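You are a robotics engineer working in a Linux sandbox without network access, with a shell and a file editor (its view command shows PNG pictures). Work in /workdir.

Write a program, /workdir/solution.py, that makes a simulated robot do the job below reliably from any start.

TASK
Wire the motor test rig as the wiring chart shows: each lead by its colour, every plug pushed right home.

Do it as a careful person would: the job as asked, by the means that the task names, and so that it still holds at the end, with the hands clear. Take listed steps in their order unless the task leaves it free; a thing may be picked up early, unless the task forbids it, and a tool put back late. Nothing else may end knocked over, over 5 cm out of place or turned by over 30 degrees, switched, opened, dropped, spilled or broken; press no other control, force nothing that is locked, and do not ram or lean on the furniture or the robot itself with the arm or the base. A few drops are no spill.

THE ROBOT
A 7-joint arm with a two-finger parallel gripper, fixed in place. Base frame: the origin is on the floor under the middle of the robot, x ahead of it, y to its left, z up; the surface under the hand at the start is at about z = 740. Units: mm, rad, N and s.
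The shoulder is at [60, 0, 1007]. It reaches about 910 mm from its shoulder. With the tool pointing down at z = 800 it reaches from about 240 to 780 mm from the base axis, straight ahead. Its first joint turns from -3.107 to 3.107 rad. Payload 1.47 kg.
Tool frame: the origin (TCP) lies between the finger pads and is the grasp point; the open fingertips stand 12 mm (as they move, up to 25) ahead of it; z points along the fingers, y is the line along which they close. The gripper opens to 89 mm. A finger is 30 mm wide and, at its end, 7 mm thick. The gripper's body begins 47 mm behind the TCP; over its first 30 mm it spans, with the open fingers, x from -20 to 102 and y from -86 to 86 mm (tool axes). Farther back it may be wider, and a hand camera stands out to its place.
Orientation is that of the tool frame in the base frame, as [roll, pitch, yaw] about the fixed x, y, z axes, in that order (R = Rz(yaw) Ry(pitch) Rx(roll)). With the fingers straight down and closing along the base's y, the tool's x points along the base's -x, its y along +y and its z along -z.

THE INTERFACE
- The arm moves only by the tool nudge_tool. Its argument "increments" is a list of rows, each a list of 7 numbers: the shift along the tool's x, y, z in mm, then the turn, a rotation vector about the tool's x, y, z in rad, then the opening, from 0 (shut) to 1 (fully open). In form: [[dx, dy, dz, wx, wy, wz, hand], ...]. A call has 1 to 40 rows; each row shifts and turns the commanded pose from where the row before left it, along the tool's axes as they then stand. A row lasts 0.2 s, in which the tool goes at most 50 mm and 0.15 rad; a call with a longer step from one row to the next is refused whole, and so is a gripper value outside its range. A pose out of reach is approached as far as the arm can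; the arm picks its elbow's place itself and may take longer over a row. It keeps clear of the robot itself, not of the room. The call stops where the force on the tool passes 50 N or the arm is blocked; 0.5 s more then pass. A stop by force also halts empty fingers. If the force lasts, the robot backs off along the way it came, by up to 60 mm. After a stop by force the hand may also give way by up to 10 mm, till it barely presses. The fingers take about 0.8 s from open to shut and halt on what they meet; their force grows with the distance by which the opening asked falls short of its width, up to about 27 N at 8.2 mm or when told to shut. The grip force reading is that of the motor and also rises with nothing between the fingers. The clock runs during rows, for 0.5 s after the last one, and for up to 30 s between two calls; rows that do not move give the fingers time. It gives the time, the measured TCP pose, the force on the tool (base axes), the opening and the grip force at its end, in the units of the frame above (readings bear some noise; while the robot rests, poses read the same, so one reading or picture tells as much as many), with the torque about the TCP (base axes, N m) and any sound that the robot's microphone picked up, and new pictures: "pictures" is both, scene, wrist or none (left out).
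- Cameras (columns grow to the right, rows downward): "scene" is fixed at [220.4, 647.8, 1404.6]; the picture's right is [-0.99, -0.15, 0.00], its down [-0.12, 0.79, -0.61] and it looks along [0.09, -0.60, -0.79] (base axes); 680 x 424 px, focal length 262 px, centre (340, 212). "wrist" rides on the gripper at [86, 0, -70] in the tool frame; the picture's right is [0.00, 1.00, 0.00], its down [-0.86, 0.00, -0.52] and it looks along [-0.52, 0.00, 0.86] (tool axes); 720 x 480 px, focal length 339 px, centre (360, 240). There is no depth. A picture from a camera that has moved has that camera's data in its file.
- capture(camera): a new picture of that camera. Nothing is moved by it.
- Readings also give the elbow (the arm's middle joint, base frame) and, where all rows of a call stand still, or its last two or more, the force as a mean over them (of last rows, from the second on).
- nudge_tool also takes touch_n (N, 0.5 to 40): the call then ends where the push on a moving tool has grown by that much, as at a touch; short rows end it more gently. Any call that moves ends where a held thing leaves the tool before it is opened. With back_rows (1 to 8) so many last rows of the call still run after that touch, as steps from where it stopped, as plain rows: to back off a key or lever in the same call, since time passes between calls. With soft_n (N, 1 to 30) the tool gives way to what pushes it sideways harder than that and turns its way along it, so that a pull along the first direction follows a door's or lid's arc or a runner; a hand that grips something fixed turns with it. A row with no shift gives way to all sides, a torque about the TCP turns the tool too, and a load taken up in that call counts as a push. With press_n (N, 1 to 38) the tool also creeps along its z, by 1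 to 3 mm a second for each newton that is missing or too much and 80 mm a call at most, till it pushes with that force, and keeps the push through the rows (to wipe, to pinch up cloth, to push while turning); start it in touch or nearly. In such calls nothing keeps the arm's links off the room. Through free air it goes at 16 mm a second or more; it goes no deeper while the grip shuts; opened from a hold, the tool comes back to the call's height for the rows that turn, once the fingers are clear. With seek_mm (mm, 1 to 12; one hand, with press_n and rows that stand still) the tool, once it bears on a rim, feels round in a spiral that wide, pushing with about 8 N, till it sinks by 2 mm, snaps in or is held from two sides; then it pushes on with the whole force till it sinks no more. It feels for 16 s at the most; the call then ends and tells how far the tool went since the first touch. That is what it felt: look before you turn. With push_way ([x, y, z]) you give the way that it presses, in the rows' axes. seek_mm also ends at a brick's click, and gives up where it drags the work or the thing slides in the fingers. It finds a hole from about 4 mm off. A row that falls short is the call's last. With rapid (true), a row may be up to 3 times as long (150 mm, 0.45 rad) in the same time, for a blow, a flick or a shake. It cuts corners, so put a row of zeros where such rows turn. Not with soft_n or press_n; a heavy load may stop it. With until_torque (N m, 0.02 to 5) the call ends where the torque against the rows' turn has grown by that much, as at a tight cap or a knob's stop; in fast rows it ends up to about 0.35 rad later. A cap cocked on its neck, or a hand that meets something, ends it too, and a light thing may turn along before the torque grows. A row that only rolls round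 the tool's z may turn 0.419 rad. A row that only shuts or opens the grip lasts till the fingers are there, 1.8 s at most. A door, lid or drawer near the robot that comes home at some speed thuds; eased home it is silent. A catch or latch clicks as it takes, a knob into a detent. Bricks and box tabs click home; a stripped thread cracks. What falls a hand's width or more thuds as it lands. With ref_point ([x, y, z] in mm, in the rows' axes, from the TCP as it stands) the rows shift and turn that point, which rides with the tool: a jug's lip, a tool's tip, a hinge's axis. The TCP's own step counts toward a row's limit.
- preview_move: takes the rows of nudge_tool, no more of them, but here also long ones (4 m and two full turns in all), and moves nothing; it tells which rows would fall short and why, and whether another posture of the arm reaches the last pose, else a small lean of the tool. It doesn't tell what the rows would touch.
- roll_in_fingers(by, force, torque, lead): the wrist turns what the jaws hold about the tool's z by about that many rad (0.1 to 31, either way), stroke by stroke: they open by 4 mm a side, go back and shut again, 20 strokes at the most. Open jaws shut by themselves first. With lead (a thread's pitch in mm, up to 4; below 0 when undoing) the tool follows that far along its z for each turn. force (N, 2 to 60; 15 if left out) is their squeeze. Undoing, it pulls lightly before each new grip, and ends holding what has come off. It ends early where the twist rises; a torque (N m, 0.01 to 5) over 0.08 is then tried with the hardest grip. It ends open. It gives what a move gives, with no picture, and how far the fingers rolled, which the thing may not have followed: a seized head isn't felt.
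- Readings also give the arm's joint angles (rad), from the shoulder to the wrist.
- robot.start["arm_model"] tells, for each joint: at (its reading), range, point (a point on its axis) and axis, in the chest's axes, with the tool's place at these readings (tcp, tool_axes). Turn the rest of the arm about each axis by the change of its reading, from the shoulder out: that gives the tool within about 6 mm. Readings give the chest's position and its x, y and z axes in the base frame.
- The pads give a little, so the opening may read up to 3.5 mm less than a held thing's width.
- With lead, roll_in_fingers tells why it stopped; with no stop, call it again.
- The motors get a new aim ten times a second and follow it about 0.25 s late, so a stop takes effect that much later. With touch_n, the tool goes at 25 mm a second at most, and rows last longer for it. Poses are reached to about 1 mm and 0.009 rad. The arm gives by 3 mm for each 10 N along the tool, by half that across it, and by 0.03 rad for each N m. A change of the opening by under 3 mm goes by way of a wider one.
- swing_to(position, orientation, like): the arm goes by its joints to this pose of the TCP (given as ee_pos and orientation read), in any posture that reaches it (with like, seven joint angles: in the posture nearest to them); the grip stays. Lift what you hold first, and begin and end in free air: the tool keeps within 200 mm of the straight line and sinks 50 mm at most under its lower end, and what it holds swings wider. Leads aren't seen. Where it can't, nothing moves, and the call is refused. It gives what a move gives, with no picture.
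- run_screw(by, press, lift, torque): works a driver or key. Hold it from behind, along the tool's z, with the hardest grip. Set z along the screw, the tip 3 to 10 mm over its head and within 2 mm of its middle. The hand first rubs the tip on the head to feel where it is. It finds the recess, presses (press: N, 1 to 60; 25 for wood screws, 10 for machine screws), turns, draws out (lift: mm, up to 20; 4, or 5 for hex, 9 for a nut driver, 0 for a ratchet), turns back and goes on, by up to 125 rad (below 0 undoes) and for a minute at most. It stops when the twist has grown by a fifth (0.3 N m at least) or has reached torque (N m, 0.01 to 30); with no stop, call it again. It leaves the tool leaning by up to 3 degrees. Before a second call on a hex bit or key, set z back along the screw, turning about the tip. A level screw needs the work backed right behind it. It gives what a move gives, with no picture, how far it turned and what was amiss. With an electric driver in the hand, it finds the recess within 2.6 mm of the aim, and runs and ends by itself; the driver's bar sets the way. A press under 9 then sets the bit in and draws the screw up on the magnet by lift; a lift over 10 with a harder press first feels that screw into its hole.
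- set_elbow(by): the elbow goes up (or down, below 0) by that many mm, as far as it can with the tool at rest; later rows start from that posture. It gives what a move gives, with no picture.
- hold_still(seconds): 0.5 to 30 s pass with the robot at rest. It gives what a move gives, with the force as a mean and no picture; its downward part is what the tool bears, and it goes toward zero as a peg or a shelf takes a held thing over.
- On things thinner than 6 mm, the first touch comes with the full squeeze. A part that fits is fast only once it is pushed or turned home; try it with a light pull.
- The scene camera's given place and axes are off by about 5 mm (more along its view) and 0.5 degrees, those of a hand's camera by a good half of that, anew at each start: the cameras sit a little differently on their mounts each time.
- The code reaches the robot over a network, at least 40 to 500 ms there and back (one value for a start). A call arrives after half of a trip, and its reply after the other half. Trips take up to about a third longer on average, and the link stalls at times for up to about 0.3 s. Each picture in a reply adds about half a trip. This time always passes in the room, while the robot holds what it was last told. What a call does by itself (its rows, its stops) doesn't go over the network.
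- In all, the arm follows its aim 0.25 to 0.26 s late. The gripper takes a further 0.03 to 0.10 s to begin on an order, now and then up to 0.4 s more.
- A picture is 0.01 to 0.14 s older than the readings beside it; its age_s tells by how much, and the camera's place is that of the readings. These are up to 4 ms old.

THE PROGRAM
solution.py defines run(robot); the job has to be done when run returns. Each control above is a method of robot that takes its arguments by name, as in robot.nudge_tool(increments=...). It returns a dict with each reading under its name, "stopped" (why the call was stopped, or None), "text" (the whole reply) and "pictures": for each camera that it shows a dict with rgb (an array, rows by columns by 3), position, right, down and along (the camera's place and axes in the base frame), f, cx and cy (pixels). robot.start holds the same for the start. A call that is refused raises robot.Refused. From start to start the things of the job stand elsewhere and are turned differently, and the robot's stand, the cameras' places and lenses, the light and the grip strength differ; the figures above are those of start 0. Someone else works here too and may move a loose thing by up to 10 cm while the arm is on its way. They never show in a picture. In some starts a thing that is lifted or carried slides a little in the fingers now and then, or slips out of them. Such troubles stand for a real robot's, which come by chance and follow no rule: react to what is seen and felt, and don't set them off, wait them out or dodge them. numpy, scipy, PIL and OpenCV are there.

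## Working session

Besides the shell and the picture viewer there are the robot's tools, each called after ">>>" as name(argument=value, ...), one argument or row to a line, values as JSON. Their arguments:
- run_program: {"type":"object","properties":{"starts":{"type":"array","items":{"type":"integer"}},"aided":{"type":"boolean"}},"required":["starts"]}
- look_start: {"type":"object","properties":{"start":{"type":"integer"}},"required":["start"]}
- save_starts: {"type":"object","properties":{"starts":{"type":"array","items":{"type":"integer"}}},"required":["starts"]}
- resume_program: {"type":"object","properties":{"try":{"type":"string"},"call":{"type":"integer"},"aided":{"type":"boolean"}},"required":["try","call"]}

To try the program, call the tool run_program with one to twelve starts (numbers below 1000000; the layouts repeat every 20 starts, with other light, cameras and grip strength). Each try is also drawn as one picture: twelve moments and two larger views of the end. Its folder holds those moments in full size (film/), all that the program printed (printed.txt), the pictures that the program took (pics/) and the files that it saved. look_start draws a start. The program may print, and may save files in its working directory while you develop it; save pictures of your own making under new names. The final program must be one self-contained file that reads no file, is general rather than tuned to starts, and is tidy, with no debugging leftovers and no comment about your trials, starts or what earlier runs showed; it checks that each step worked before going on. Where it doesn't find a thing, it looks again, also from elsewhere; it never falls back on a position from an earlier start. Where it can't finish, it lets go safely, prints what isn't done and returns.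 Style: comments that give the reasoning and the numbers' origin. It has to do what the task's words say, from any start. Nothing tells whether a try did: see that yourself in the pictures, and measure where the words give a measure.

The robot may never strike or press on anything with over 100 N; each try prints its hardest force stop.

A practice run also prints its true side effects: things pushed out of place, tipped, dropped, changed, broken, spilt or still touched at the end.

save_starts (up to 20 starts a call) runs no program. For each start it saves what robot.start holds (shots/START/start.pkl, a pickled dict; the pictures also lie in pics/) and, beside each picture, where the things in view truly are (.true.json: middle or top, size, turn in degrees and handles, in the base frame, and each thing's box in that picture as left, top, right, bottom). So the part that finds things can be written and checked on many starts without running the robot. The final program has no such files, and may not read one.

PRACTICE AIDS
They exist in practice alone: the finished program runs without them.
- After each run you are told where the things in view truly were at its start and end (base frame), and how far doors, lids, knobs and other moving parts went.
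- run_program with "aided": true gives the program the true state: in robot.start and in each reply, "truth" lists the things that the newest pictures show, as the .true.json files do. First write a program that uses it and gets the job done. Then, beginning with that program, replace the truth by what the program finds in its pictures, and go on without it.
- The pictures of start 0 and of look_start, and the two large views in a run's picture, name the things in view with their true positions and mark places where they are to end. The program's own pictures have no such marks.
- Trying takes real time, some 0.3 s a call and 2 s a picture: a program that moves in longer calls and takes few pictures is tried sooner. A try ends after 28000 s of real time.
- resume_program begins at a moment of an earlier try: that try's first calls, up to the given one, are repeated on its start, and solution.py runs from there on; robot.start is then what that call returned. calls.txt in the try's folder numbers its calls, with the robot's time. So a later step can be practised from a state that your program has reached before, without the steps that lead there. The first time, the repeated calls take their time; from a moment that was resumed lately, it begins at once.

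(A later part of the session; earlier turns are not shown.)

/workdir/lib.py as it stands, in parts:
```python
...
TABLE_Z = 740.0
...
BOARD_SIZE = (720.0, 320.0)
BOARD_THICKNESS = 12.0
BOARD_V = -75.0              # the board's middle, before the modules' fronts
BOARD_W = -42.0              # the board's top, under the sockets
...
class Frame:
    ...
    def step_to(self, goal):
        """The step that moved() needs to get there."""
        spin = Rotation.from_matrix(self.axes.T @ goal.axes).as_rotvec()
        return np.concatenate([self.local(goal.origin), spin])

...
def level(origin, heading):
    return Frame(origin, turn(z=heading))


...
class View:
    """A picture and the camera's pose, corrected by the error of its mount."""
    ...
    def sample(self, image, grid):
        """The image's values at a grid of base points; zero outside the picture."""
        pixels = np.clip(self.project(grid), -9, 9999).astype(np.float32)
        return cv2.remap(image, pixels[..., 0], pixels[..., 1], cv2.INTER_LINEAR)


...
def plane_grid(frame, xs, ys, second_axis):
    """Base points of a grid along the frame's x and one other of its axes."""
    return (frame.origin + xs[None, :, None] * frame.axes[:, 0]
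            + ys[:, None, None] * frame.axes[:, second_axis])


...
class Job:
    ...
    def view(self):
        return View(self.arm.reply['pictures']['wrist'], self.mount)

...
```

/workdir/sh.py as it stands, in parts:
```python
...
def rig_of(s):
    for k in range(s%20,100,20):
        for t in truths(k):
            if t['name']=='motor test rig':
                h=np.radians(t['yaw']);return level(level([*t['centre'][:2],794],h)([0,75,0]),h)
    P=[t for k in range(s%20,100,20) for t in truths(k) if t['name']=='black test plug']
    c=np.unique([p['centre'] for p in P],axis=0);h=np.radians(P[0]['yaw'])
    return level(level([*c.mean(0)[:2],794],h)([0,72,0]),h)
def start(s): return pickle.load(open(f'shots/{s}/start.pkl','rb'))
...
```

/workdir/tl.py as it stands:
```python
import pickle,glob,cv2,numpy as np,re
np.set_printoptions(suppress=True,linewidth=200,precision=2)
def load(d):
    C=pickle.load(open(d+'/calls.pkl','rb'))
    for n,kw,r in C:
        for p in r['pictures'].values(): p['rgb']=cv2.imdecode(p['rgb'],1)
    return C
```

```bash
cd /workdir && sed -n 1,420p src/c_main.py
```

```text
# ---------------------------------------------------------------- the job

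PICK_OPENING = 28.0          # 8 mm to spare on each side of a plug
RELEASE_OPENING = 22.0       # clears the plugs next door, 38 mm off
TRAVEL_W = MODULES_TOP + FINGER_TIP + 4      # the TCP's height at which the fingers pass over all of the rig
CLEAR_W = 200.0              # too high for a cable that is plugged in to reach
CARRY_W = 34.0               # a carried plug's height, clear of the plugs that are in
SEATING_FORCE = 12.5         # the socket's spring takes 8 N; the loose rig slides at about 16


def tilt_for(*points):
    """The lean that the tool needs to reach these points.

    Upright it reaches about 720 mm from the shoulder; from 670 on, the wrist
    (247 mm behind the TCP) is kept back so that the arm isn't stretched.
    """
    far = max(np.hypot(*(point - SHOULDER)[:2]) for point in points)
    return float(np.clip((far - 670) / 247, 0, 0.35))


def grasp_of(plug, tilt):
    """The tool's pose on a plug: the fingers end 4.5 mm short of its front and 1.8 mm of its underside."""
    ahead = BODY[1] - 4.5 - FINGER_TIP * np.sin(tilt) - FINGER_HALF_WIDTH * np.cos(tilt)
    above = -BODY[2] + 1.8 + FINGER_TIP * np.cos(tilt) + FINGER_HALF_WIDTH * np.sin(tilt)
    return hand_pose(plug, [0, ahead, above], tilt)


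class Job:
    def __init__(self, robot):
        self.robot = robot
        self.arm = Arm(robot)
        self.mount = np.zeros(6)     # the hand camera's error
        self.rig = None
        self.labels = None           # templates of the lettering over the sockets
        self.balance = None
        self.chart = {}              # socket: colour
        self.places = {}             # colour: u at which the lead was laid out
        self.filled = set()
        self.grasp = None            # the tool's pose in the held plug's frame
        self.trail = []              # poses that lead back to where that plug lay
        self.last_u = 0.0            # where along the board the fingers last let go

    # ------------------------------------------------------------ looking

    def view(self):
        return View(self.arm.reply['pictures']['wrist'], self.mount)

    def look(self, pose):
        self.get_ready(pose)
        self.arm.go(pose, picture=True)
        return self.view()

    def masks(self, view):
        """The leads' colours in the picture just taken."""
        return lead_masks(view, self.balance, hand_mask(view, self.arm.tool, self.arm.width))

    def overhead(self):
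        """The nearest point high over the board's middle, where the arm is free in any posture."""
        u, _, w = self.rig.local(self.arm.tool.origin)
        return self.rig([np.clip(u, -150, 150), -140, max(w, CLEAR_W)])

    def get_ready(self, *poses):
        """Change the arm's posture if it can't pass through the poses."""
        arm = self.arm
        if arm.reaches(*poses):
            return
        point = self.overhead()
        arm.feel(Frame(point, arm.aim.axes))
        if np.linalg.norm(arm.tool.origin - point) < 25 and np.linalg.norm(arm.force) < 3:
            for _ in range(2):
                arm.change_side(point)
                if arm.reaches(*poses):
                    return
        raise Trouble('no posture of the arm reaches there')

    def views_of_room(self):
        """The scene picture, then both cameras' pictures with the hand in other places."""
        yield View(self.robot.capture(camera='scene')['pictures']['scene'])
        for angle in (0.8, 0.0, -0.8, 1.6, -1.6):
            point = SHOULDER + [400 * np.cos(angle), 400 * np.sin(angle), 100]
            try:
                self.arm.swing(outward_pose(point, tilt=0.2, yaw=-0.2), 1)
            except Trouble as trouble:
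                print(f'Looking round: {trouble}.')
            for camera in ('wrist', 'scene'):
                yield View(self.robot.capture(camera=camera)['pictures'][camera])

    def close_in(self, marks):
        """Bring a rough rig frame to within a few mm. Returns the views from above and from the front."""
        above = self.look(hand_pose(self.rig, [0, -130, 290]))
        self.rig = find_board(above) or self.rig
        front = self.look(hand_pose(self.rig, [0, -110, 130], tilt=0.55))
        rig, match = align_front(front, self.rig, marks)
        log('close_in', match)
        if match < 0.65:         # the right place matches by about 0.9
            raise Trouble("the modules' fronts were not found")
        self.rig = rig
        return above, front

    def survey(self):
        """Find the rig's exact place and the camera mount's error from the sockets, seen from five sides."""
        arm = self.arm
        start = hand_pose(self.rig, [0, -130, 290])
        arm.swing(start, 1 if wrap(self.rig.heading + np.pi / 2 - bearing(start.origin)) < 0 else -1)
        above, front = self.close_in([(socket_template(1.0), u, 0) for u in SOCKET_U])
        views = [front]
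        for u, v, w, tilt, yaw in [(0, -75, 70, 0.35, 0), (0, -90, 70, 0, 0),
                                   (-50, -80, 90, 0.2, -0.7), (40, -80, 90, 0.3, 0.25)]:
            pose = hand_pose(self.rig, [u * arm.side, v, w], tilt, yaw * arm.side)
            if arm.reaches(pose):
                views.append(self.look(pose))
        sightings = [seen for view in views for index in range(10) if (seen := see_socket(view, self.rig, index))]
        if len(sightings) < 15:
            raise Trouble('too few sockets were seen')
        # The mount is off by about 3 mm (more along the view) and 0.005 rad.
        rig, mount, misfit = adjust(sightings, self.rig, [20, 20, 20, 0.05, 3, 3, 6, 0.005, 0.005, 0.005])
        log('rig', rig.origin, np.degrees(rig.heading), 'mount', mount[:3], mount[3:] * 1000, misfit, len(sightings), len(views))
        if misfit > 0.6:
            raise Trouble('the views of the sockets do not agree')
        self.rig, self.mount = rig, mount
        for view in (above, front):
            view.camera = view.given.moved(mount)
        self.labels = [label_picture(front, rig, index, 0.25) for index in range(10)]
        self.balance = balance_of(above, rig)

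    def find_rig(self):
        for view in self.views_of_room():
            self.rig = find_board(view)
            if self.rig is None:
                continue
            try:
                return self.survey()
            except Trouble as trouble:
                print(f'Looking for the rig: {trouble}.')
                self.arm.feel(Frame(self.overhead(), self.arm.aim.axes))
        raise Trouble('the rig was not found')

    def study_chart(self):
        """The open fingers cover a part of the chart, so there are several places to read it from."""
        for u, v, w, tilt in [(0, -100, 320, 0.35), (0, -90, 300, 0.6), (-50, -100, 340, 0.5), (50, -100, 340, 0.5)]:
            self.chart = read_chart(self.look(hand_pose(self.rig, [u, v, w], tilt)), self.rig, self.balance)
            log(self.chart)
            if self.chart:
                return
        raise Trouble('the chart could not be read')

    def follow_rig(self, view):
        """Check by the lettering that the rig stands where it did, and follow a small shift."""
        sightings = [seen for index, template in enumerate(self.labels)
                     if (seen := see_label(view, self.rig, index, template))]
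        log('    labels', len(sightings))
        if len(sightings) >= 2:
            rig = adjust(sightings, self.rig, [5, 5, 0, 0.005] + [0] * 6)[0]
            place = np.mean([place for _, place, _ in sightings], axis=0)
            log('    shift', self.rig.local(rig(place)) - place)
            if np.linalg.norm(rig(place) - self.rig(place)) > 1.2:       # less is within the measure's error
                self.rig = rig
        return len(sightings)

    def find_rig_again(self):
        _, front = self.close_in([(cv2.GaussianBlur(template, (0, 0), 2)[::4, ::4], u, LABEL_W)
                                  for template, u in zip(self.labels, SOCKET_U)])
        for _ in range(3):       # each round may turn the frame only a little
            self.follow_rig(front)

    def look_at_rig(self, u, v, w):
        """The view from a point of the rig's frame, with the rig's place checked."""
        for _ in range(2):
            view = self.look(hand_pose(self.rig, [u, v, w], tilt_for(self.rig([u, v + 25, 0]))))
            if self.follow_rig(view) >= 2:
                return view
            self.find_rig_again()
        raise Trouble("the modules' lettering was not seen")

    def board_views(self, u):
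        """Views of the board, with their masks: from near u first, then from all along it."""
        others = sorted(range(-260, 261, 130), key=lambda other: abs(other - u))
        for place in [np.clip(u, -270, 270)] + others:
            view = self.look_at_rig(place, -100, 130)
            yield view, self.masks(view)
        for place in others:
            view = self.look(hand_pose(self.rig, [place, -190, 130]))
            yield view, self.masks(view)

    def locate_leads(self):
        """Where along the board each lead is laid out."""
        for view, masks in self.board_views(0):
            for colour in set(COLOURS) - set(self.places):
                plugs = lying_plugs(view, masks[colour], self.rig)
                if len(plugs) == 2:
                    self.places[colour] = self.middle_of(plugs)
            if len(self.places) == len(COLOURS):
                break
        log(self.places)
        self.places = {colour: self.places.get(colour, 0.0) for colour in COLOURS}

    def middle_of(self, plugs):
        return float(np.mean([self.rig.local(plug.origin)[0] for plug in plugs]))

    # ------------------------------------------------------------ picking up

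    def empty_sockets(self, colour):
        return [socket for socket in self.chart if self.chart[socket] == colour and socket not in self.filled]

    def find_plugs(self, colour, count):
        """The lead's loose plugs: all of them if one view shows them, else as many as were seen."""
        found = []
        for view, masks in self.board_views(self.places[colour]):
            plugs = lying_plugs(view, masks[colour], self.rig)
            log('plugs', colour, [(np.round(self.rig.local(p.origin), 1), round(np.degrees(wrap(p.heading - self.rig.heading)))) for p in plugs])
            truth(self, colour, 'wide')
            if len(plugs) >= count:
                return plugs[:count]
            found = found or plugs
        return found

    def choose(self, plugs, sockets):
        """The plug and socket to join next.

        The shortest way is best, unless it leads toward the lead's other plug: the cable
        would then hang over that plug, where the fingers have to go.
        """
        def cost(pair):
            u = self.rig.local(pair[0].origin)[0]
            way = SOCKET_U[pair[1]] - u
            return way * np.sign(self.middle_of(plugs) - u) > 10, abs(way)

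        return min(product(plugs, sockets), key=cost)

    def hand_fits(self, pose):
        """Whether the hand, down at the board, is clear of the modules and of the plugs that are in."""
        across = np.linspace(-1, 1, 7)
        fingers = self.rig.local(pose(lattice((-16, 0, 16), 24 * across, [FINGER_TIP])))
        body = self.rig.local(pose(lattice((-20, 55, 130), 86 * across, [-47])))     # with the camera
        u, v, _ = np.vstack([fingers, body]).T
        if np.any((np.abs(u) < MODULES_U + 12) & (v > -4)):
            return False
        near = fingers[fingers[:, 1] > -2 * BODY[1] - BOOT_LENGTH - 4]
        return not np.any(np.abs(near[:, :1] - SOCKET_U[list(self.filled)]) < BODY[0] + 3)

    def holding(self):
        """A plug's body is 12 mm wide; a cable alone, or a cable with it, reads 3 mm off or more."""
        return self.arm.opening == 0 and abs(self.arm.width - 2 * BODY[0]) < 1.5

    def lower_and_grip(self, goal):
        """Come straight down, feeling for things in the way, and shut the fingers."""
        arm = self.arm
        arm.go(goal.shifted(12 * UP), step=5.0)
        arm.go(goal, step=2.0)
        if np.linalg.norm(arm.force) > 3:
            raise Trouble('something lies under the fingers')
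        arm.grip(0, picture=DEV)

    def pick_up(self, colour, plug, socket):
        arm = self.arm
        tilt = tilt_for(plug.origin, self.rig([SOCKET_U[socket], -20, 0]))
        grasp, seated = grasp_of(plug, tilt), grasp_of(in_socket(self.rig, socket, PIN_LENGTH), tilt)
        if not self.hand_fits(grasp):
            raise Trouble('the plug lies too near the modules')
        self.get_ready(grasp.shifted(100 * UP), grasp, grasp.shifted(70 * UP), seated.shifted(CARRY_W * UP), seated)
        arm.go(grasp.shifted(100 * UP), grasp.shifted(55 * UP), picture=True)
        view = self.view()
        masks = self.masks(view)
        plug, quality = fit_plug(view, masks[colour], plug, [3, 3, 0, 0, 0, 0.2])
        log('close', self.rig.local(plug.origin), np.degrees(wrap(plug.heading - self.rig.heading)), quality)
        truth(self, colour, 'close')
        if quality < 0.5:
            raise Trouble('from close by, no plug was seen to lie in that place')
        if not lies_clear(view, masks, colour, plug, self.rig):
            raise Trouble('a cable is in the way of the fingers')
        goal = grasp_of(plug, tilt)
        self.lower_and_grip(goal)
        if not self.holding():
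            raise Trouble(f'the fingers shut to {arm.width} mm, which is no plug')
        # The pads centre and square the plug; only its place along them is the arm's to miss.
        self.grasp = hand_pose(level([0, 0, 0], 0), plug.local(arm.tool.origin) * [0, 1, 1], tilt)
        log('held', self.grasp.origin)
        truth(self, colour, 'closed')
        self.trail = [goal]

    def draw_out(self, colour, plug):
        """Pull a plug that can't be taken where it lies back toward its lead's own place, by the cable."""
        arm = self.arm
        u = self.rig.local(plug.origin)[0]
        view = self.look_at_rig(np.clip(u, -270, 270), -115, 130)
        masks = self.masks(view)
        behind = plug([0, -45, 0])
        for spot in sorted(cable_spots(view, masks[colour], self.rig),
                           key=lambda spot: np.linalg.norm(spot.origin - behind)):
            grasp = grasp_of(spot, tilt_for(spot.origin))
            if self.hand_fits(grasp) and lies_clear(view, masks, colour, spot, self.rig):
                break
        else:
            raise Trouble('no free stretch of the cable was seen')
        sideways = np.clip(u, *(self.places[colour] + np.array([-0.5, 0.5]) * PLUG_SPACING)) - u
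        start = self.rig.local(spot.origin)
        front = max(start[1] - 50, BOARD_V - BOARD_SIZE[1] / 2 + 25)
        end = self.rig.moved([start[0] + sideways, front, start[2] + 3, 0, 0, 0])
        path = [grasp.shifted(3 * UP + (front - start[1]) * self.rig.axes[:, 1]), grasp_of(end, tilt_for(end.origin))]
        log('draw', start, np.degrees(wrap(spot.heading - self.rig.heading)), self.rig.local(end.origin))
        self.get_ready(grasp.shifted(100 * UP), grasp, *path)
        try:
            arm.go(grasp.shifted(100 * UP))
            self.lower_and_grip(grasp)
            if not 1 < arm.width < CABLE_WIDTH + 2:
                raise Trouble(f'the fingers shut to {arm.width} mm, which is no cable')
            arm.feel(grasp.shifted(3 * UP), *path, step=5.0, force=4, picture=DEV)
        finally:
            self.let_go()

    def put_back(self):
        """Lay a held plug down where it lay, which also squares it for the next grip."""
        while self.trail and self.arm.opening == 0 and self.arm.width > 2:
            pose = self.trail.pop()
            # Out of a socket it takes 8 N; nothing else should resist.
            if self.arm.feel(pose, step=3.0, force=12 if self.trail else 5):
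                break

    def let_go(self):
        """Open and rise, the first 4 mm away from the modules, as the arm may be pressing on them."""
        arm = self.arm
        self.trail = []
        self.last_u, _, w = self.rig.local(arm.tool.origin)
        if w < TRAVEL_W or arm.opening == 0:
            arm.grip(max(arm.opening, RELEASE_OPENING))
            back = arm.aim.shifted(-4 * self.rig.axes[:, 1] + 4 * UP)
            arm.feel(back, back.shifted(max(0.0, TRAVEL_W - w - 4) * UP))
        arm.opening = PICK_OPENING

    def come_free(self):
        """Rise clear of the wiring. A cable that has caught on a finger is slackened and tipped off."""
        arm = self.arm
        for tilt in (0.9, -0.6, 1.1, 0.0):
            ended = arm.feel(Frame(self.overhead(), arm.aim.axes), force=4)
            if np.linalg.norm(arm.force) < 3 and 'force' not in (ended or ''):
                return
            log('tip off', tilt)
            arm.feel(*(hand_pose(self.rig, [self.last_u, -90, 50], lean) for lean in (0, tilt, 0)), force=10)
        raise Caught('a cable hangs on the hand')

    # ------------------------------------------------------------ plugging in

    def tip(self, socket):
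        """Where the held pin's tip is, from the socket's mouth (u, v, w); v is its depth."""
        plug = self.arm.tool @ self.grasp.inverse()
        return self.rig.local(plug([0, PIN_TIP, 0])) - [SOCKET_U[socket], 0, 0]

    def aim_at(self, socket, depth):
        return in_socket(self.rig, socket, depth) @ self.grasp

    def carry_to(self, pose, picture=False):
        self.arm.go(pose, step=5.0, force=8, picture=picture)
        if not self.holding():
            raise Trouble('the plug slipped out of the fingers')
        self.trail.append(pose)

    def carry(self, socket):
        self.carry_to(self.arm.aim.shifted((CARRY_W - BOARD_W - BODY[2]) * UP))
        self.carry_to(self.aim_at(socket, -20).shifted(CARRY_W * UP), picture=True)
        if not self.follow_rig(self.view()):
            raise Trouble('the rig is not where it was')
        self.carry_to(self.aim_at(socket, -12), picture=DEV)

    def enter(self, socket):
        """Put the pin's end into the hole. Its round tip finds the way from about 2 mm off."""
        arm = self.arm
        arm.heard = ''
        arm.go(self.aim_at(socket, -5), step=3.0, force=8)
        log('aim', self.tip(socket))
        arm.feel(self.aim_at(socket, 6), step=1.0, force=9)
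        log('in', self.tip(socket), arm.force @ self.rig.axes)
        if self.tip(socket)[1] < 2 and self.holding():
            way = self.rig.axes[:, 1] @ arm.aim.axes
            arm.send([], press_n=9, seek_mm=7, push_way=way.tolist())
            arm.aim = arm.tool
            log('sought', self.tip(socket), arm.force @ self.rig.axes, arm.reply['text'][-120:])
        u, depth, w = self.tip(socket)
        # The pads centre the plug, so whatever gave way more than 3 mm to the side is not the hole.
        if depth < 2 or abs(u) > 3 or not self.holding():
            raise Trouble('the pin did not go into the socket')
        # The hole shows where the tip truly is. A plug that has moved in the fingers has
        # turned about the middle of the pads, and it binds unless it is levelled again.
        if abs(w) > 0.6:
            pivot = level([0, -2, 0], 0)
            pitch = w / (PIN_TIP + 2)
            self.grasp = pivot @ Frame([0, 0, 0], turn(x=pitch)) @ pivot.inverse() @ self.grasp
            log('pitch', np.degrees(pitch), self.tip(socket))
        self.grasp = self.grasp.shifted([u, 0, 0])
        arm.send(arm.rows([self.aim_at(socket, depth + 1)], 1.0, 0.02), touch_n=9)

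    def push(self, socket):
        """Push till the plug stands firm. Returns whether the socket's catch has snapped."""
        arm = self.arm
        inward = self.rig.axes[:, 1]
        # The arm gives by about 2.5 mm under the socket's spring; the rest goes in steps of
        # 0.8 mm, each of which adds about 3 N once the plug stands.
        way = PIN_LENGTH + 2.5 - self.rig.local((arm.aim @ self.grasp.inverse())([0, PIN_TIP, 0]))[1]
        arm.feel(arm.aim.shifted(way * inward), step=1.0, force=13)
        for _ in range(14):
            log('home', self.tip(socket), arm.force @ self.rig.axes, arm.heard)
            if -arm.force @ inward > SEATING_FORCE or self.tip(socket)[1] > PIN_LENGTH + 5:
                break
            arm.send(arm.rows([arm.aim.shifted(0.8 * inward)], 1.0))
        return 'snap' in arm.heard

    def grip_in_socket(self, socket, depth):
        """Take a fresh, square grip of a plug that the socket bears."""
        arm = self.arm
        plug = in_socket(self.rig, socket, min(depth, PIN_LENGTH))
        goal = grasp_of(plug, tilt_for(plug.origin))
        arm.grip(RELEASE_OPENING)
        if np.linalg.norm(arm.tool.origin - goal.origin) > 20:
            arm.go(goal.shifted(50 * UP))
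        arm.go(goal, step=2.0)
        arm.grip(0)
        if not self.holding():
            raise Trouble('no plug was felt in the socket')
        self.grasp = plug.inverse() @ arm.tool
```

```bash
cd /workdir && sed -n '421,$p' src/c_main.py; cat src/dev.py src/t_hard.py src/t_drop.py
```

```text
        log('regrip')

    def push_home(self, socket):
        """A plug that binds on the way is let go, so that it lines up in the hole, and gripped anew."""
        for _ in range(3):
            if self.push(socket):
                self.filled.add(socket)
                return
            depth = self.tip(socket)[1]
            if depth < 6 or not self.holding():
                raise Trouble('the plug did not go home')
            self.grip_in_socket(socket, depth)

    def wire_plug(self, colour):
        """Take one loose plug of the lead to one of its sockets."""
        sockets = self.empty_sockets(colour)
        plugs = self.find_plugs(colour, len(sockets))
        if not plugs:
            print(f'No loose {colour} plug is in view.')
            return self.draw_out(colour, self.rig.moved([self.last_u, -60, BOARD_W, 0, 0, 0]))
        plug, socket = self.choose(plugs, sockets)
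        try:
            self.pick_up(colour, plug, socket)
        except Trouble as trouble:
            print(f'The {colour} plug was not taken: {trouble}.')
            log('TROUBLE', trouble)
            self.let_go()
            return self.draw_out(colour, plug)
        try:
            self.carry(socket)
            truth(self, colour, 'before')
            self.enter(socket)
            self.push_home(socket)
        except Trouble:
            self.put_back()
            raise
        finally:
            self.let_go()
        self.inspect(socket)

    # ------------------------------------------------------------ checking

    def depth_in(self, socket):
        """How deep the right plug is seen to be in the socket: 0 if that is empty, None if it is hidden."""
        for v, w in [(-40, TRAVEL_W), (-65, TRAVEL_W), (-30, TRAVEL_W + 25)]:
            view = self.look_at_rig(SOCKET_U[socket], v, w)
            if see_socket(view, self.rig, socket):
                return 0.0
            depth = seen_depth(view, self.masks(view)[self.chart[socket]], self.rig, socket)
            if depth is not None:
                return max(depth, 1.0)
        return None

    def inspect(self, socket):
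        """Look whether a socket has its plug home, and push one that stands out."""
        for _ in range(3):
            depth = self.depth_in(socket)
            log('inspect', self.chart[socket], socket, depth)
            if depth is None:        # then the catch's snap is all that there is to go by
                return
            if depth > PIN_LENGTH - 1.8:     # the picture is good to about 1 mm
                self.filled.add(socket)
                return
            self.filled.discard(socket)
            if depth == 0:
                return
            try:
                self.grip_in_socket(socket, depth)
                self.push(socket)
            finally:
                self.let_go()

    def attempt(self, step, *arguments):
        """Whether a step went through. If not, the hand is brought clear for the next."""
        try:
            step(*arguments)
            return True
        except (Trouble, self.robot.Refused) as trouble:
            print(f'{step.__name__.replace("_", " ")} {arguments[0]}: {trouble}.')
            log('TROUBLE', trouble)
            self.come_free()
            return False

    def wire_lead(self, colour):
        for _ in range(7):           # two for its plugs, five to spare
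            if self.empty_sockets(colour) and not self.attempt(self.wire_plug, colour):
                for socket in self.empty_sockets(colour):
                    self.attempt(self.inspect, socket)

    def run(self):
        self.find_rig()
        self.study_chart()
        self.arm.opening = PICK_OPENING
        self.locate_leads()
        for _ in range(3):
            # From the middle outward, so that no cable hangs over a lead that still lies on the board.
            for colour in sorted(COLOURS, key=lambda colour: abs(self.places[colour])):
                self.wire_lead(colour)
            for socket in range(len(SOCKET_U)):
                self.attempt(self.inspect, socket)
            if len(self.filled) == len(SOCKET_U):
                break
        self.come_free()


def run(robot):
    job = Job(robot)
    try:
        job.run()
    except (Trouble, Caught, robot.Refused) as trouble:
        print(f'Stopped: {trouble}.')
    missing = [str(socket + 1) for socket in range(len(SOCKET_U)) if socket not in job.filled]
    print(f'Not done: no plug is home in sockets {", ".join(missing)} (from the left).' if missing
          else 'All ten plugs are home.')


# ---- development only
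import pickle as _pickle, time as _time, traceback as _tb
_LOG = open('log.txt', 'w')
def log(*a):
    print(*[np.round(x, 2) if isinstance(x, (np.ndarray, float, np.floating)) else x for x in a], file=_LOG, flush=True)
np.set_printoptions(suppress=True, linewidth=200)
class _Rec:
    def __init__(s, robot):
        s.r = robot; s.start = robot.start; s.Refused = robot.Refused; s.calls = []; s.truth = robot.start.get('truth')
        s.keep('start', {}, robot.start)
    def keep(s, name, kw, r):
        d = {k: v for k, v in r.items() if k != 'pictures'}
        d['pictures'] = {c: {**p, 'rgb': cv2.imencode('.png', p['rgb'])[1]} for c, p in (r.get('pictures') or {}).items()}
        s.calls.append((name, kw, d))
        if d['pictures'] and 'truth' in r: s.truth = r['truth']
    def __getattr__(s, name):
        def f(**kw):
            try: r = getattr(s.r, name)(**kw)
            except Exception as e:
                log('#', len(s.calls), name, 'EXC', e); raise
            s.keep(name, kw, r)
            if 'ee_pos' in r:
                log('#', len(s.calls) - 1, name[:5], 't', r['time'], len(kw.get('increments', [])), r['ee_pos'], 'F', r.get('mean force', r['contact_force']), 'w', r['gripper_width'], 'q', np.array(r['joint angles']), 'PIC' if r.get('pictures') else '', r.get('heard', ''), (r['stopped'] or '')[:70])
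            else: log('#', len(s.calls) - 1, name, r['text'][:200])
            return r
        return f
_run = run
def run(robot):
    global REC
    REC = _Rec(robot); t = _time.time()
    try: _run(REC)
    except Exception: log(_tb.format_exc()); print('CRASH', _tb.format_exc()[-300:])
    _pickle.dump(REC.calls, open('calls.pkl', 'wb'))
    log('real', _time.time() - t, 'cpu', _time.process_time())
DEV = True
def truth(job, colour, what):
    for t in REC.truth or []:
        if t['name'] == colour + ' test plug':
            log('    truth', what, job.rig.local(t['centre']), round(t['yaw'] - np.degrees(job.rig.heading)), t['tilt'], 'tool', job.arm.tool.local(t['centre']))
# deliberate drops on the long carries, and one sudden error in the rig's place (as if it had been moved)
_carry_to=Job.carry_to
_S={}
def _rng(self): return _S.setdefault('rng',np.random.default_rng(int(self.robot.start['pictures']['wrist']['rgb'].sum())))
def _carry2(self,pose,picture=False):
    rng=_rng(self)
    stage=len(self.trail)
    key=(len(self.filled))
    if stage==2 and np.linalg.norm(pose.origin-self.arm.aim.origin)>110 and key not in _S:
        _S[key]=1
        f=rng.uniform(0.3,1)
        self.arm.go(self.arm.aim.moved(self.arm.aim.step_to(pose)*f),step=5.0,force=8)
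        self.arm.grip(24.0); self.arm.grip(0)
        log('DROP',stage,f,self.rig.local(self.arm.tool.origin))
        raise Trouble('DROP')
    _carry_to(self,pose,picture)
Job.carry_to=_carry2
_wp=Job.wire_plug
def wire_plug(self,colour):
    rng=_rng(self)
    if len(self.filled)==_S.setdefault('when',int(rng.integers(0,6))) and 'done' not in _S:
        _S['done']=1;a=rng.uniform(0,6.28);d=rng.uniform(15,100);y=rng.uniform(-.15,.15)
        _S['rig']=self.rig
        self.rig=self.rig.moved([d*np.cos(a),d*np.sin(a),0,0,0,y]);log('SHIFT',d*np.cos(a),d*np.sin(a),y)
    _wp(self,colour)
Job.wire_plug=wire_plug
_again=Job.find_rig_again
def _again2(self):
    _again(self); log('AGAIN',_S.get('rig',self.rig).step_to(self.rig)*[1,1,1,1000,1000,1000])
Job.find_rig_again=_again2
# deliberate drops
_carry_to=Job.carry_to
_S={}
def _carry2(self,pose,picture=False):
    rng=_S.setdefault('rng',np.random.default_rng(int(self.robot.start['pictures']['wrist']['rgb'].sum())))
    stage=len(self.trail)
    if _S.get('n',0)<4 and rng.random()<{1:0.06,2:0.2,3:0.08}[stage]:
        _S['n']=_S.get('n',0)+1
        f=rng.uniform(0.1,1)
        self.arm.go(self.arm.aim.moved(self.arm.aim.step_to(pose)*f),step=5.0,force=8)
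        self.arm.grip(24.0); self.arm.grip(0)
        log('DROP',stage,f,self.rig.local(self.arm.tool.origin)); print('DROP',stage)
        raise Trouble('the plug slipped out of the fingers')
    _carry_to(self,pose,picture)
Job.carry_to=_carry2
```

```bash
cd /workdir && cat sh.py ev.py pv.py an10.py an15.py an13.py; ls runs | tail -12; grep -h "AGAIN\|SHIFT" runs/016*/log.txt
```

```text
from lib import *
import pickle,json,glob
np.set_printoptions(suppress=True,linewidth=200,precision=2)
RIG={}
def truths(s): return [t for c in ('scene','wrist') for t in json.load(open(f'shots/{s}/pics/000_{c}.true.json'))['things']]
def rig_of(s):
    for k in range(s%20,100,20):
        for t in truths(k):
            if t['name']=='motor test rig':
                h=np.radians(t['yaw']);return level(level([*t['centre'][:2],794],h)([0,75,0]),h)
    P=[t for k in range(s%20,100,20) for t in truths(k) if t['name']=='black test plug']
    c=np.unique([p['centre'] for p in P],axis=0);h=np.radians(P[0]['yaw'])
    return level(level([*c.mean(0)[:2],794],h)([0,72,0]),h)
def start(s): return pickle.load(open(f'shots/{s}/start.pkl','rb'))
def board_col(v,rig):
    b=rig.moved([0,BOARD_V,BOARD_W,0,0,0]);g=plane_grid(b,np.arange(-300.,300,6),np.arange(-120.,50,6),1)
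    ok=v.shows(g)
    return np.median(v.sample(v.rgb,g)[ok],axis=0) if ok.mean()>.3 else None
if __name__=='__main__':
    for cam in ('scene','wrist'):
        A=[]
        for s in range(100):
            c=board_col(View(start(s)['pictures'][cam]),rig_of(s))
            if c is not None: A.append([s,*c,c[0]/c[1],c[1]/c[2],c[1]-c[2]])
        A=np.array(A);print(cam,len(A));print(np.percentile(A[:,1:],[0,3,10,50,90,97,100],axis=0))
        print('low r/g',A[np.argsort(A[:,4])[:5]][:,[0,4]].tolist(),'low g-b',A[np.argsort(A[:,6])[:5]][:,[0,6]].tolist())
"""evaluate aided runs: final plug positions and in-hand drift"""
from lib import *
import pickle,sys,glob
np.set_printoptions(suppress=True,linewidth=200,precision=1)
def fr(r): return Frame(r['ee_pos'], Rotation.from_euler('xyz', r['orientation']).as_matrix())
for d in sys.argv[1:]:
    C=pickle.load(open(d+'/calls.pkl','rb'))
    T=[r['truth'] for n,k,r in C if r['pictures']]
    rigs=[t for tt in T for t in tt if t['name']=='motor test rig']
    P=[t for t in T[-1] if 'plug' in t['name']]
    c=np.array([p['centre'] for p in P])
    if len(P)<10: print(d,'plugs',len(P));continue
    dirn=np.linalg.svd(c-c.mean(0))[2][0]; n=np.cross(dirn,[0,0,1]); n*=np.sign(n@(c.mean(0)-SHOULDER))
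    v=(c-c.mean(0))@n; v-=np.median(v)
    print(d,'rig moved',np.array(rigs[-1]['centre'])-rigs[0]['centre'],'v',v)
    last=None
    for k,(n_,kw,r) in enumerate(C):
        if r['pictures'] and 10<r.get('gripper_width',0)<14:
            f=fr(r); L=[(np.linalg.norm(f.local(t['centre'])-[-7,0,21]),t) for t in r['truth'] if 'plug' in t['name']]
            e,t=min(L,key=lambda x:x[0]); p=f.local(t['centre']); tilt=t['tilt']
            if last is not None and last[0]==k-1 or (last is not None and k-last[0]<=2):
                if np.linalg.norm(p-last[1])>1.7 or abs(tilt-last[2])>2: print('   slip',k,t['name'],last[1],p,last[2],tilt)
            last=(k,p,tilt)
import sys,tl,cv2,numpy as np
C=tl.load(sys.argv[1]); ims=[]
for k in sys.argv[2:]:
    im=C[int(k)][2]['pictures']['wrist']['rgb'][...,::-1].copy()
    im=np.clip(255*(im/255.)**0.7,0,255).astype(np.uint8)
    cv2.putText(im,k,(5,25),0,0.8,(0,255,255),2); ims.append(im)
while len(ims)%2: ims.append(ims[0]*0)
cv2.imwrite('/tmp/m.png',np.vstack([np.hstack(ims[i:i+2]) for i in range(0,len(ims),2)]))
from lib import *
import pickle,sys,re
np.set_printoptions(suppress=True,linewidth=200,precision=2)
def fr(r): return Frame(r['ee_pos'], Rotation.from_euler('xyz', r['orientation']).as_matrix())
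d=sys.argv[1];C=pickle.load(open(d+'/calls.pkl','rb'))
m=re.search(r'rig \[(.*?)\] (\S+)',open(d+'/log.txt').read());rig=level(list(map(float,m[1].split())),np.radians(float(m[2])))
for k in range(int(sys.argv[2]),int(sys.argv[3])):
    n,kw,r=C[k]
    if 'ee_pos' not in r: continue
    f=fr(r);F=np.array(r.get('mean force',r['contact_force']))
    ex=''
    if r['pictures']:
        L=[(np.linalg.norm(f.local(t['centre'])-[-7,0,21]),t) for t in r['truth'] if 'plug' in t['name']]
        e,t=min(L,key=lambda x:x[0]); ex=(f.local(t['centre']),t['tilt'],t['foot_top_z'])
    print(k,r['time'],rig.local(f.origin),'pitch',round(np.degrees(np.arcsin(f.axes[:,2]@rig.axes[:,1])),1),'F',F@rig.axes,'T',np.array(r['torque'])@rig.axes,r['gripper_width'],r['grip_force'],r.get('heard',''),(r['stopped'] or '')[:12],*ex)
from an13 import *
import pickle
# collect inspect views with truth
def above_of(C,mount):
    return View([r for n,k,r in C if n=='nudge_tool' and r['pictures']][0]['pictures']['wrist'],mount)
def views(d):
    C,mount,rig=setup(d)
    L=open(d+'/log.txt').read().split('\n');last=None
    bal=balance_of(above_of(C,mount),rig)
    for l in L:
        if l.startswith('#') and 'PIC' in l: last=int(l.split()[1])
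        if l.startswith('inspect'):
            _,c,s,dep=l.split()
            r=C[last][2];v=View(r['pictures']['wrist'],mount)
            yield v,r,rig,bal,c,int(s)
if __name__=='__main__':
    out=[]
    for d in ['runs/014_start114','runs/014_start922','runs/014_start1023']:
        row=[]
        for v,r,rig,bal,c,s in list(views(d))[10:]:
            f=rig.moved([SOCKET_U[s],0,-5,0,0,0])
            g=plane_grid(f,np.arange(-14,14,.2),np.arange(14,-56,-.2),1)
            row.append(v.sample(v.rgb*bal,g))
        out.append(np.hstack(row))
    cv2.imwrite('/tmp/m.png',np.clip(np.vstack(out),0,255)[...,::-1].astype(np.uint8))
from lib import *
import tl,sys,re,glob
np.set_printoptions(suppress=True,linewidth=200,precision=1)
def fr(r): return Frame(r['ee_pos'], Rotation.from_euler('xyz', r['orientation']).as_matrix())
def setup(d):
    C=tl.load(d);txt=open(d+'/log.txt').read()
    m=re.search(r'mount \[(.*?)\] \[(.*?)\]',txt)
    mount=np.array(m[1].split()+m[2].split(),float)*[1,1,1,1e-3,1e-3,1e-3]
    m=re.search(r'rig \[(.*?)\] (\S+)',txt);rig=level(list(map(float,m[1].split())),np.radians(float(m[2])))
    return C,mount,rig
if __name__=='__main__':
  out=[]
  for d in sys.argv[1:]:
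    C,mount,rig=setup(d)
    v=View(C[4][2]['pictures']['wrist'],mount)
    out.append(v.sample(v.rgb,plane_grid(rig,np.arange(-200,200,.4),np.arange(44,-12,-.4),2)))
    v=View(C[3][2]['pictures']['wrist'],mount)
    sheet = rig.moved([0, CHART_V, CHART_W, -CHART_LEAN, 0, 0])
    out[-1]=np.hstack([out[-1],v.sample(v.rgb,plane_grid(sheet,np.arange(-250,250,1.1),np.arange(77,-77,-1.1)[:140],2))])
  cv2.imwrite('/tmp/m.png',np.vstack(out)[...,::-1].astype(np.uint8))
015_start14
015_start15
015_start16
015_start17
015_start18
015_start19
016_start21
016_start22
016_start23
016_start29
016_start30
016_start36
SHIFT -30.5 53.13 -0.08
AGAIN [ 0.2   1.7  -1.6   0.    0.    0.93]
SHIFT 17.09 -14.65 0.09
AGAIN [-0.08  0.4  -0.33  0.    0.    3.55]
SHIFT -0.01 -16.29 -0.05
AGAIN [ 0.22  0.52 -0.91  0.    0.    8.73]
SHIFT -9.69 -42.59 -0.07
AGAIN [-0.14  1.08 -1.02  0.    0.    0.11]
SHIFT -19.55 17.68 -0.06
AGAIN [ 0.17  1.39 -0.96  0.    0.   -0.23]
```

```bash
cd /workdir && ls runs/016_start22 runs/016_start22/pics | head -40; head -30 runs/016_start22/log.txt; python3 - <<'E'
import tl,cv2,numpy as np
C=tl.load('runs/016_start22')
ims=[]
for k,(n,kw,r) in enumerate(C):
    for c,p in r['pictures'].items():
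        ims.append((k,c,p['rgb']))
print([(k,c) for k,c,_ in ims])
sel=[cv2.resize(i[2],(720,480))[...,::-1] for i in ims[:6]]
cv2.imwrite('/tmp/m.png',np.vstack([np.hstack(sel[i:i+2]) for i in range(0,6,2)]))
E
```

```text
runs/016_start22:
calls.pkl
calls.txt
film
film.png
log.txt
pics
printed.txt
solution.py

runs/016_start22/pics:
000_scene.json
000_scene.png
000_wrist.json
000_wrist.png
001_scene.json
001_scene.png
006_wrist.json
006_wrist.png
015_wrist.json
015_wrist.png
022_wrist.json
022_wrist.png
027_wrist.json
027_wrist.png
033_scene.json
033_scene.png
038_wrist.json
038_wrist.png
046_wrist.json
046_wrist.png
051_wrist.json
051_wrist.png
056_wrist.json
056_wrist.png
064_scene.json
064_scene.png
068_wrist.json
068_wrist.png
076_wrist.json
# 1 capture taken
# 2 swing t 5.7 0 [389.0, 410.4, 1084.3] F [-0.1, -0.2, 0.3] w 88.8 q [-0.07  0.37  1.21  1.48 -0.35  1.53 -2.68]   
# 3 set_e t 6.9 0 [388.8, 410.1, 1083.8] F [-0.3, -0.3, 0.1] w 88.8 q [-0.16  0.56  1.47  1.47 -0.56  1.61 -2.54]   
# 4 preview_move every row is in reach
# 5 nudge t 8.2 3 [388.9, 410.2, 1083.8] F [-0.04, 0.05, 0.09] w 88.8 q [-0.16  0.56  1.47  1.47 -0.56  1.61 -2.54] PIC  
# 6 preview_move would fall short: row 3, 4 (row 3: joint 7 at its end (1 is at the shoulder); short by 24.0 mm and 0.209 rad; another posture of the arm reaches the last pose)
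# 7 nudge t 17.4 16 [292.1, 505.0, 1084.1] F [0.01, -0.07, 0.24] w 88.8 q [ 0.28  0.61  1.31  1.3  -0.59  1.65 -2.31]   
# 8 swing t 20.9 0 [291.5, 504.3, 1084.1] F [-0.2, 0.4, 0.1] w 88.8 q [ 0.9   0.3   0.3   1.35 -0.08  1.52  0.05]   
# 9 swing t 24.5 0 [291.5, 504.0, 1084.5] F [-0.7, -0.4, 0.4] w 88.8 q [ 1.92  0.47 -1.08  1.33  0.41  1.58  2.59]   
# 10 preview_move every row is in reach
# 11 nudge t 32.5 19 [236.2, 490.3, 923.9] F [-0.05, -0.07, -0.12] w 88.8 q [ 1.84  0.22 -0.85  2.07  0.87  1.01  1.26] PIC  
close_in 0.35
# 12 nudge t 41.1 10 [258.1, 469.7, 994.2] F [-0.01, -0.21, 0.02] w 88.8 q [ 1.82  0.07 -0.88  2.    0.68  1.12  1.4 ]   
# 13 swing t 46.7 0 [338.4, 286.9, 1106.9] F [0.3, 0.0, 0.3] w 88.8 q [ 0.72 -0.42  0.08  2.1  -0.01  1.26 -2.94]   
# 14 set_e t 48.4 0 [338.7, 286.8, 1107.3] F [0.7, 0.2, -1.0] w 88.8 q [ 1.62 -0.53 -0.59  2.09 -0.39  1.34 -2.61]   
# 15 capture taken
# 16 swing t 57.0 0 [261.6, 506.9, 1084.2] F [0.2, 0.4, -0.1] w 88.8 q [ 1.9   0.36 -0.91  1.39  0.28  1.53  1.82]   
# 17 set_e t 58.2 0 [261.1, 507.0, 1083.8] F [0.4, -0.4, -0.6] w 88.8 q [ 2.12  0.57 -1.34  1.37  0.55  1.62  1.65]   
# 18 preview_move every row is in reach
# 19 nudge t 59.6 3 [261.4, 506.8, 1083.8] F [0.12, -0.14, 0.04] w 88.8 q [ 2.12  0.57 -1.34  1.37  0.55  1.62  1.65] PIC  
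# 20 preview_move would fall short: row 2, 3 (row 2: the arm is stretched; short by 18.0 mm and 0.035 rad; no clear posture reaches the last pose from here)
# 21 nudge t 67.6 16 [347.9, 569.1, 1083.0] F [-0.8, -0.3, -0.6] w 88.8 q [ 1.28  0.95 -0.96  0.38  0.8   1.95  1.75]   
# 22 nudge t 68.5 5 [348.7, 569.8, 1083.0] F [-0.6, 1.2, 0.2] w 88.8 q [ 1.28  0.95 -0.95  0.38  0.79  1.94  1.75]   
# 23 capture taken
# 24 swing t 77.1 0 [396.6, 409.9, 1083.7] F [0.1, 1.1, 0.2] w 88.8 q [-0.05  0.38  1.18  1.47 -0.35  1.53 -2.72]   
# 25 set_e t 78.2 0 [396.1, 410.3, 1083.9] F [0.9, -0.4, -0.6] w 88.8 q [-0.15  0.58  1.47  1.45 -0.58  1.62 -2.57]   
# 26 preview_move every row is in reach
# 27 nudge t 79.6 3 [396.1, 410.4, 1083.8] F [0.13, 0.07, 0.19] w 88.8 q [-0.15  0.58  1.47  1.44 -0.58  1.62 -2.57] PIC  
# 28 preview_move would fall short: row 3, 4 (row 3: joint 7 at its end (1 is at the shoulder); short by 28.0 mm and 0.227 rad; another posture of the arm reaches the last pose)
# 29 nudge t 88.3 17 [294.1, 508.1, 1083.5] F [0.06, 0.04, 0.24] w 88.8 q [ 0.29  0.62  1.32  1.29 -0.6   1.66 -2.35]   
[(0, 'scene'), (0, 'wrist'), (1, 'scene'), (5, 'wrist'), (11, 'wrist'), (15, 'wrist'), (19, 'wrist'), (23, 'scene'), (27, 'wrist'), (33, 'wrist'), (36, 'wrist'), (40, 'wrist'), (44, 'scene'), (48, 'wrist'), (54, 'wrist'), (57, 'wrist'), (58, 'scene'), (62, 'wrist'), (68, 'wrist'), (72, 'wrist'), (74, 'scene'), (78, 'wrist'), (79, 'scene'), (83, 'wrist'), (89, 'wrist')]
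```

View /tmp/m.png

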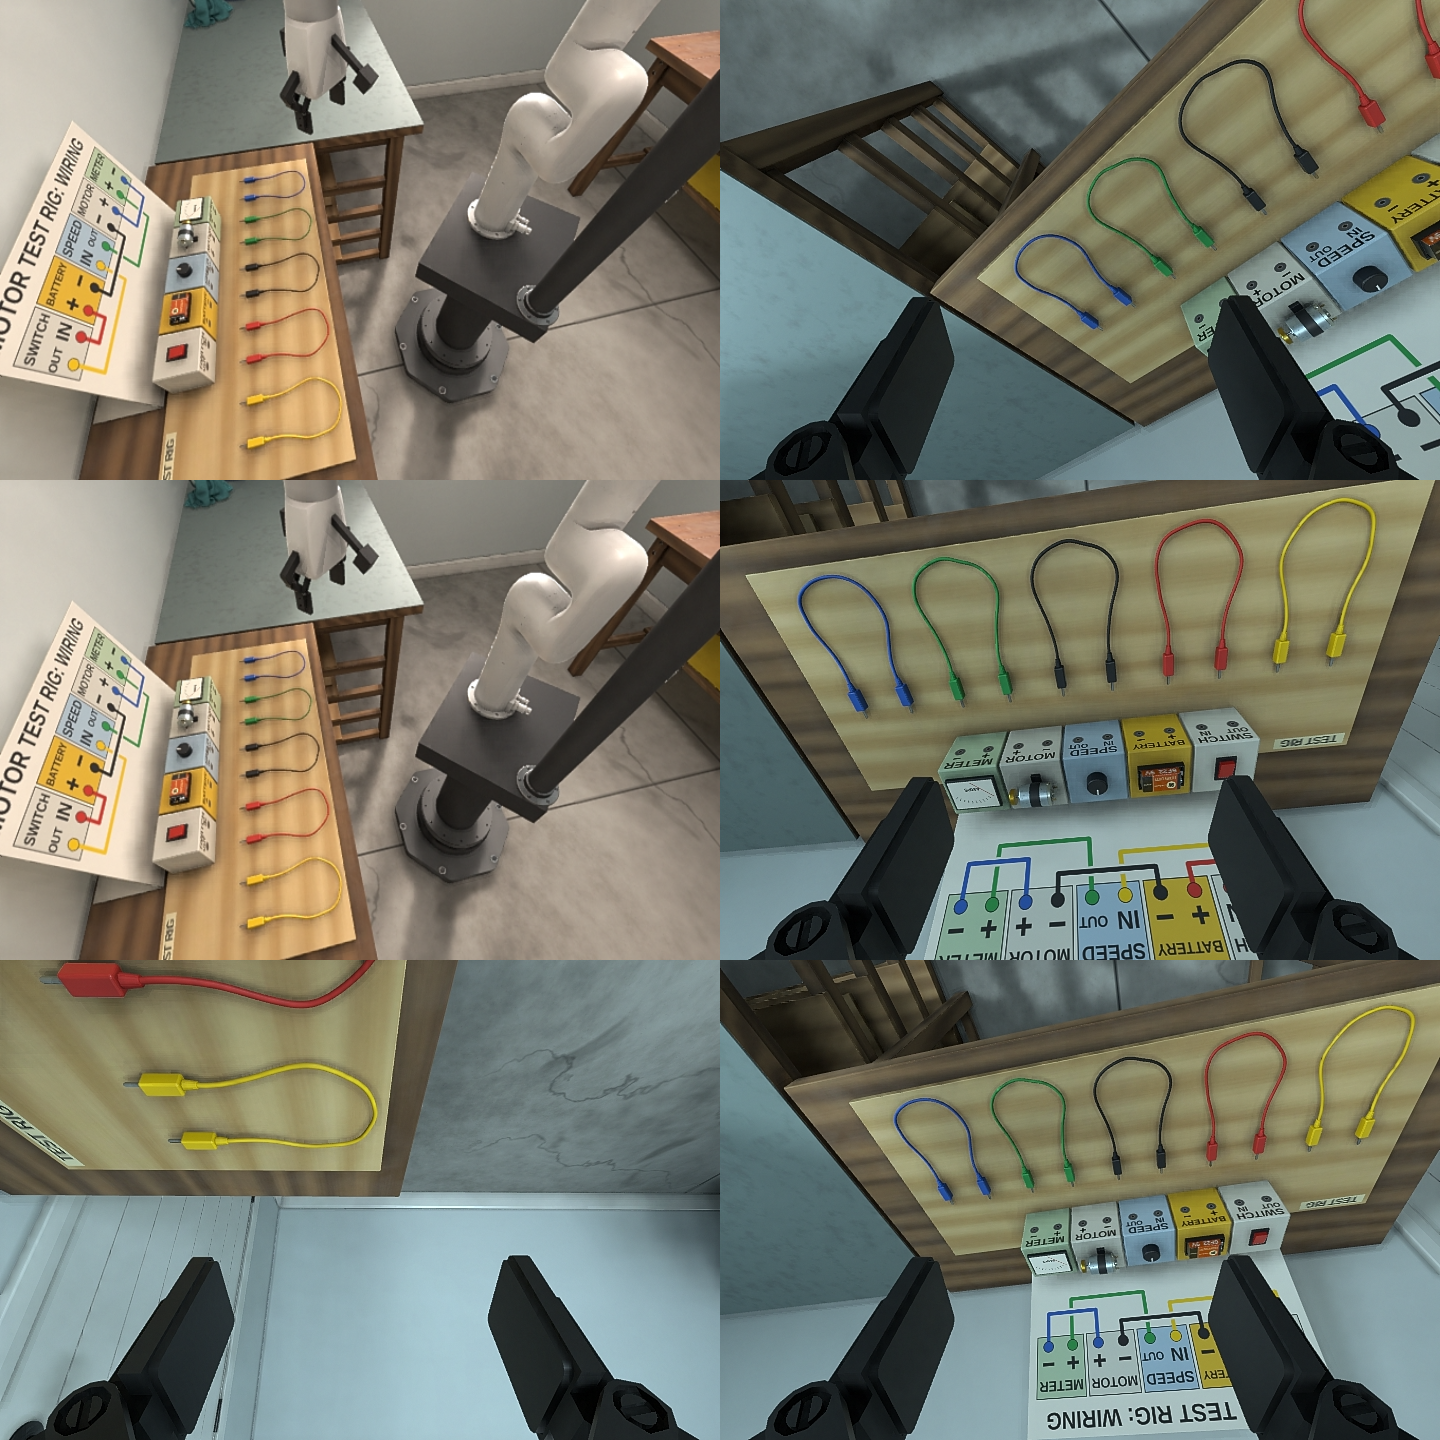

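```bash
cd /workdir && nproc && cat > fb.py <<'E'
from sh import *
import tl,sys,re
from multiprocessing import Pool
cv2.setNumThreads(1)
def find2(view,near=None,mode=0):
    rgb=view.rgb
    if mode==1:
        rgb=rgb*(220/np.percentile(rgb.reshape(-1,3),97,axis=0)).astype(np.float32)
    red, green, blue = np.moveaxis(rgb, 2, 0)
    wood = np.clip(green - blue, 0, 70) * (red > (0.8 if mode==0 else 1.0)*green)
    layers = np.dstack([wood, np.ones_like(wood)])
    cell = 8.0
    across, ahead = np.arange(-1100, 1100, cell), np.arange(-50, 1150, cell)
    def box(image, grow):
        size = tuple(int((s + 2 * grow) / cell) | 1 for s in BOARD_SIZE)
        return cv2.boxFilter(image, -1, size, normalize=False, borderType=cv2.BORDER_CONSTANT)
    def mean(sums):
        return sums[..., 0] / np.maximum(sums[..., 1], 1)
    best, found = -1.0, None
    for heading in np.radians(np.arange(-180, 180, 2.0)):
        frame = level([0, 0, TABLE_Z + BOARD_THICKNESS], heading)
        grid = plane_grid(frame, across, ahead, 1)
        top = view.sample(layers, grid)
        whole = box(top, 0)
        rim, round_it = whole - box(top, -32), box(top, 32) - whole
        seen = np.maximum(whole[..., 1], 0) * cell ** 2 / np.prod(BOARD_SIZE)
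        score = (np.minimum(mean(whole), mean(rim)) - mean(round_it)) * np.sqrt(seen)
        score[(np.hypot(grid[..., 0], grid[..., 1]) > 950) | (ahead[:, None] < 200)] = 0
        at = np.unravel_index(score.argmax(), score.shape)
        if score[at] > best:
            best, found = score[at], level(level(grid[at], heading)([0, -BOARD_V, -BOARD_W]), heading)
    return found,best
def cases():
    out=[]
    for s in range(100): out.append(('scene',s,start(s)['pictures']['scene']))
    for d in sorted(glob.glob('runs/01[3-6]_start*')):
        s=int(d.split('start')[1])
        C=tl.load(d)
        P=[r for n,k,r in C if n=='nudge_tool' and r['pictures']]
        out.append(('above',s,P[0]['pictures']['wrist']))
    return out
def work(a):
    (kind,s,p),cast,mode=a
    p=dict(p);p['rgb']=np.clip(p['rgb']*np.array(cast),0,255).astype(np.uint8)
    f,sc=find2(View(p),mode=mode);r=rig_of(s%20)
    e=r.step_to(f)
    return kind,s,sc,np.hypot(*e[:2]),np.degrees(e[5])
if __name__=='__main__':
    K=cases()
    with Pool() as P:
        for cast in [(1,1,1),(0.8,1,1.12),(1.15,1,0.8)]:
            for mode in (0,1):
                R=P.map(work,[(k,cast,mode) for k in (K if cast==(1,1,1) else K[::3])])
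                for kind in ('scene','above'):
                    A=np.array([r[1:] for r in R if r[0]==kind])
                    bad=A[(A[:,2]>40)|(np.abs(A[:,3])>6)]
                    print(cast,mode,kind,len(A),'score',np.percentile(A[:,1],[0,10,50]),'err',np.percentile(A[:,2],[50,90,100]),'bad',bad.round().tolist(),flush=True)
E
time python3 fb.py
```

```text
2
(1, 1, 1) 0 scene 100 score [11.24 14.08 17.67] err [ 8.88 15.8  31.54] bad []
(1, 1, 1) 0 above 26 score [14.74 15.87 17.44] err [ 7.57 11.12 14.07] bad []
(1, 1, 1) 1 scene 100 score [11.69 14.85 17.59] err [   8.73   18.55 1504.45] bad [[22.0, 16.0, 33.0, -7.0], [82.0, 15.0, 33.0, -7.0], [88.0, 16.0, 1504.0, -155.0]]
(1, 1, 1) 1 above 26 score [10.41 13.97 17.25] err [ 7.99 13.16 15.01] bad []
(0.8, 1, 1.12) 0 scene 34 score [10.26 11.01 14.16] err [ 8.78 22.59 29.29] bad [[99.0, 12.0, 28.0, -7.0]]
(0.8, 1, 1.12) 0 above 8 score [13.62 13.62 14.81] err [ 9.4  13.3  14.07] bad []
(0.8, 1, 1.12) 1 scene 34 score [13.78 14.63 17.33] err [ 8.21 22.59 29.29] bad []
(0.8, 1, 1.12) 1 above 8 score [ 9.98 13.42 17.53] err [ 9.4  13.26 14.07] bad []
(1.15, 1, 0.8) 0 scene 34 score [16.87 17.53 20.86] err [ 9.45 21.17 31.54] bad []
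(1.15, 1, 0.8) 0 above 8 score [19.78 19.89 20.77] err [ 8.59 11.29 12.09] bad []
(1.15, 1, 0.8) 1 scene 34 score [13.85 14.63 17.32] err [ 8.35 22.59 29.29] bad []
(1.15, 1, 0.8) 1 above 8 score [10.27 13.52 17.45] err [ 9.76 13.54 15.01] bad []
real	6m26.599s
user	11m23.415s
sys	0m13.651s
```

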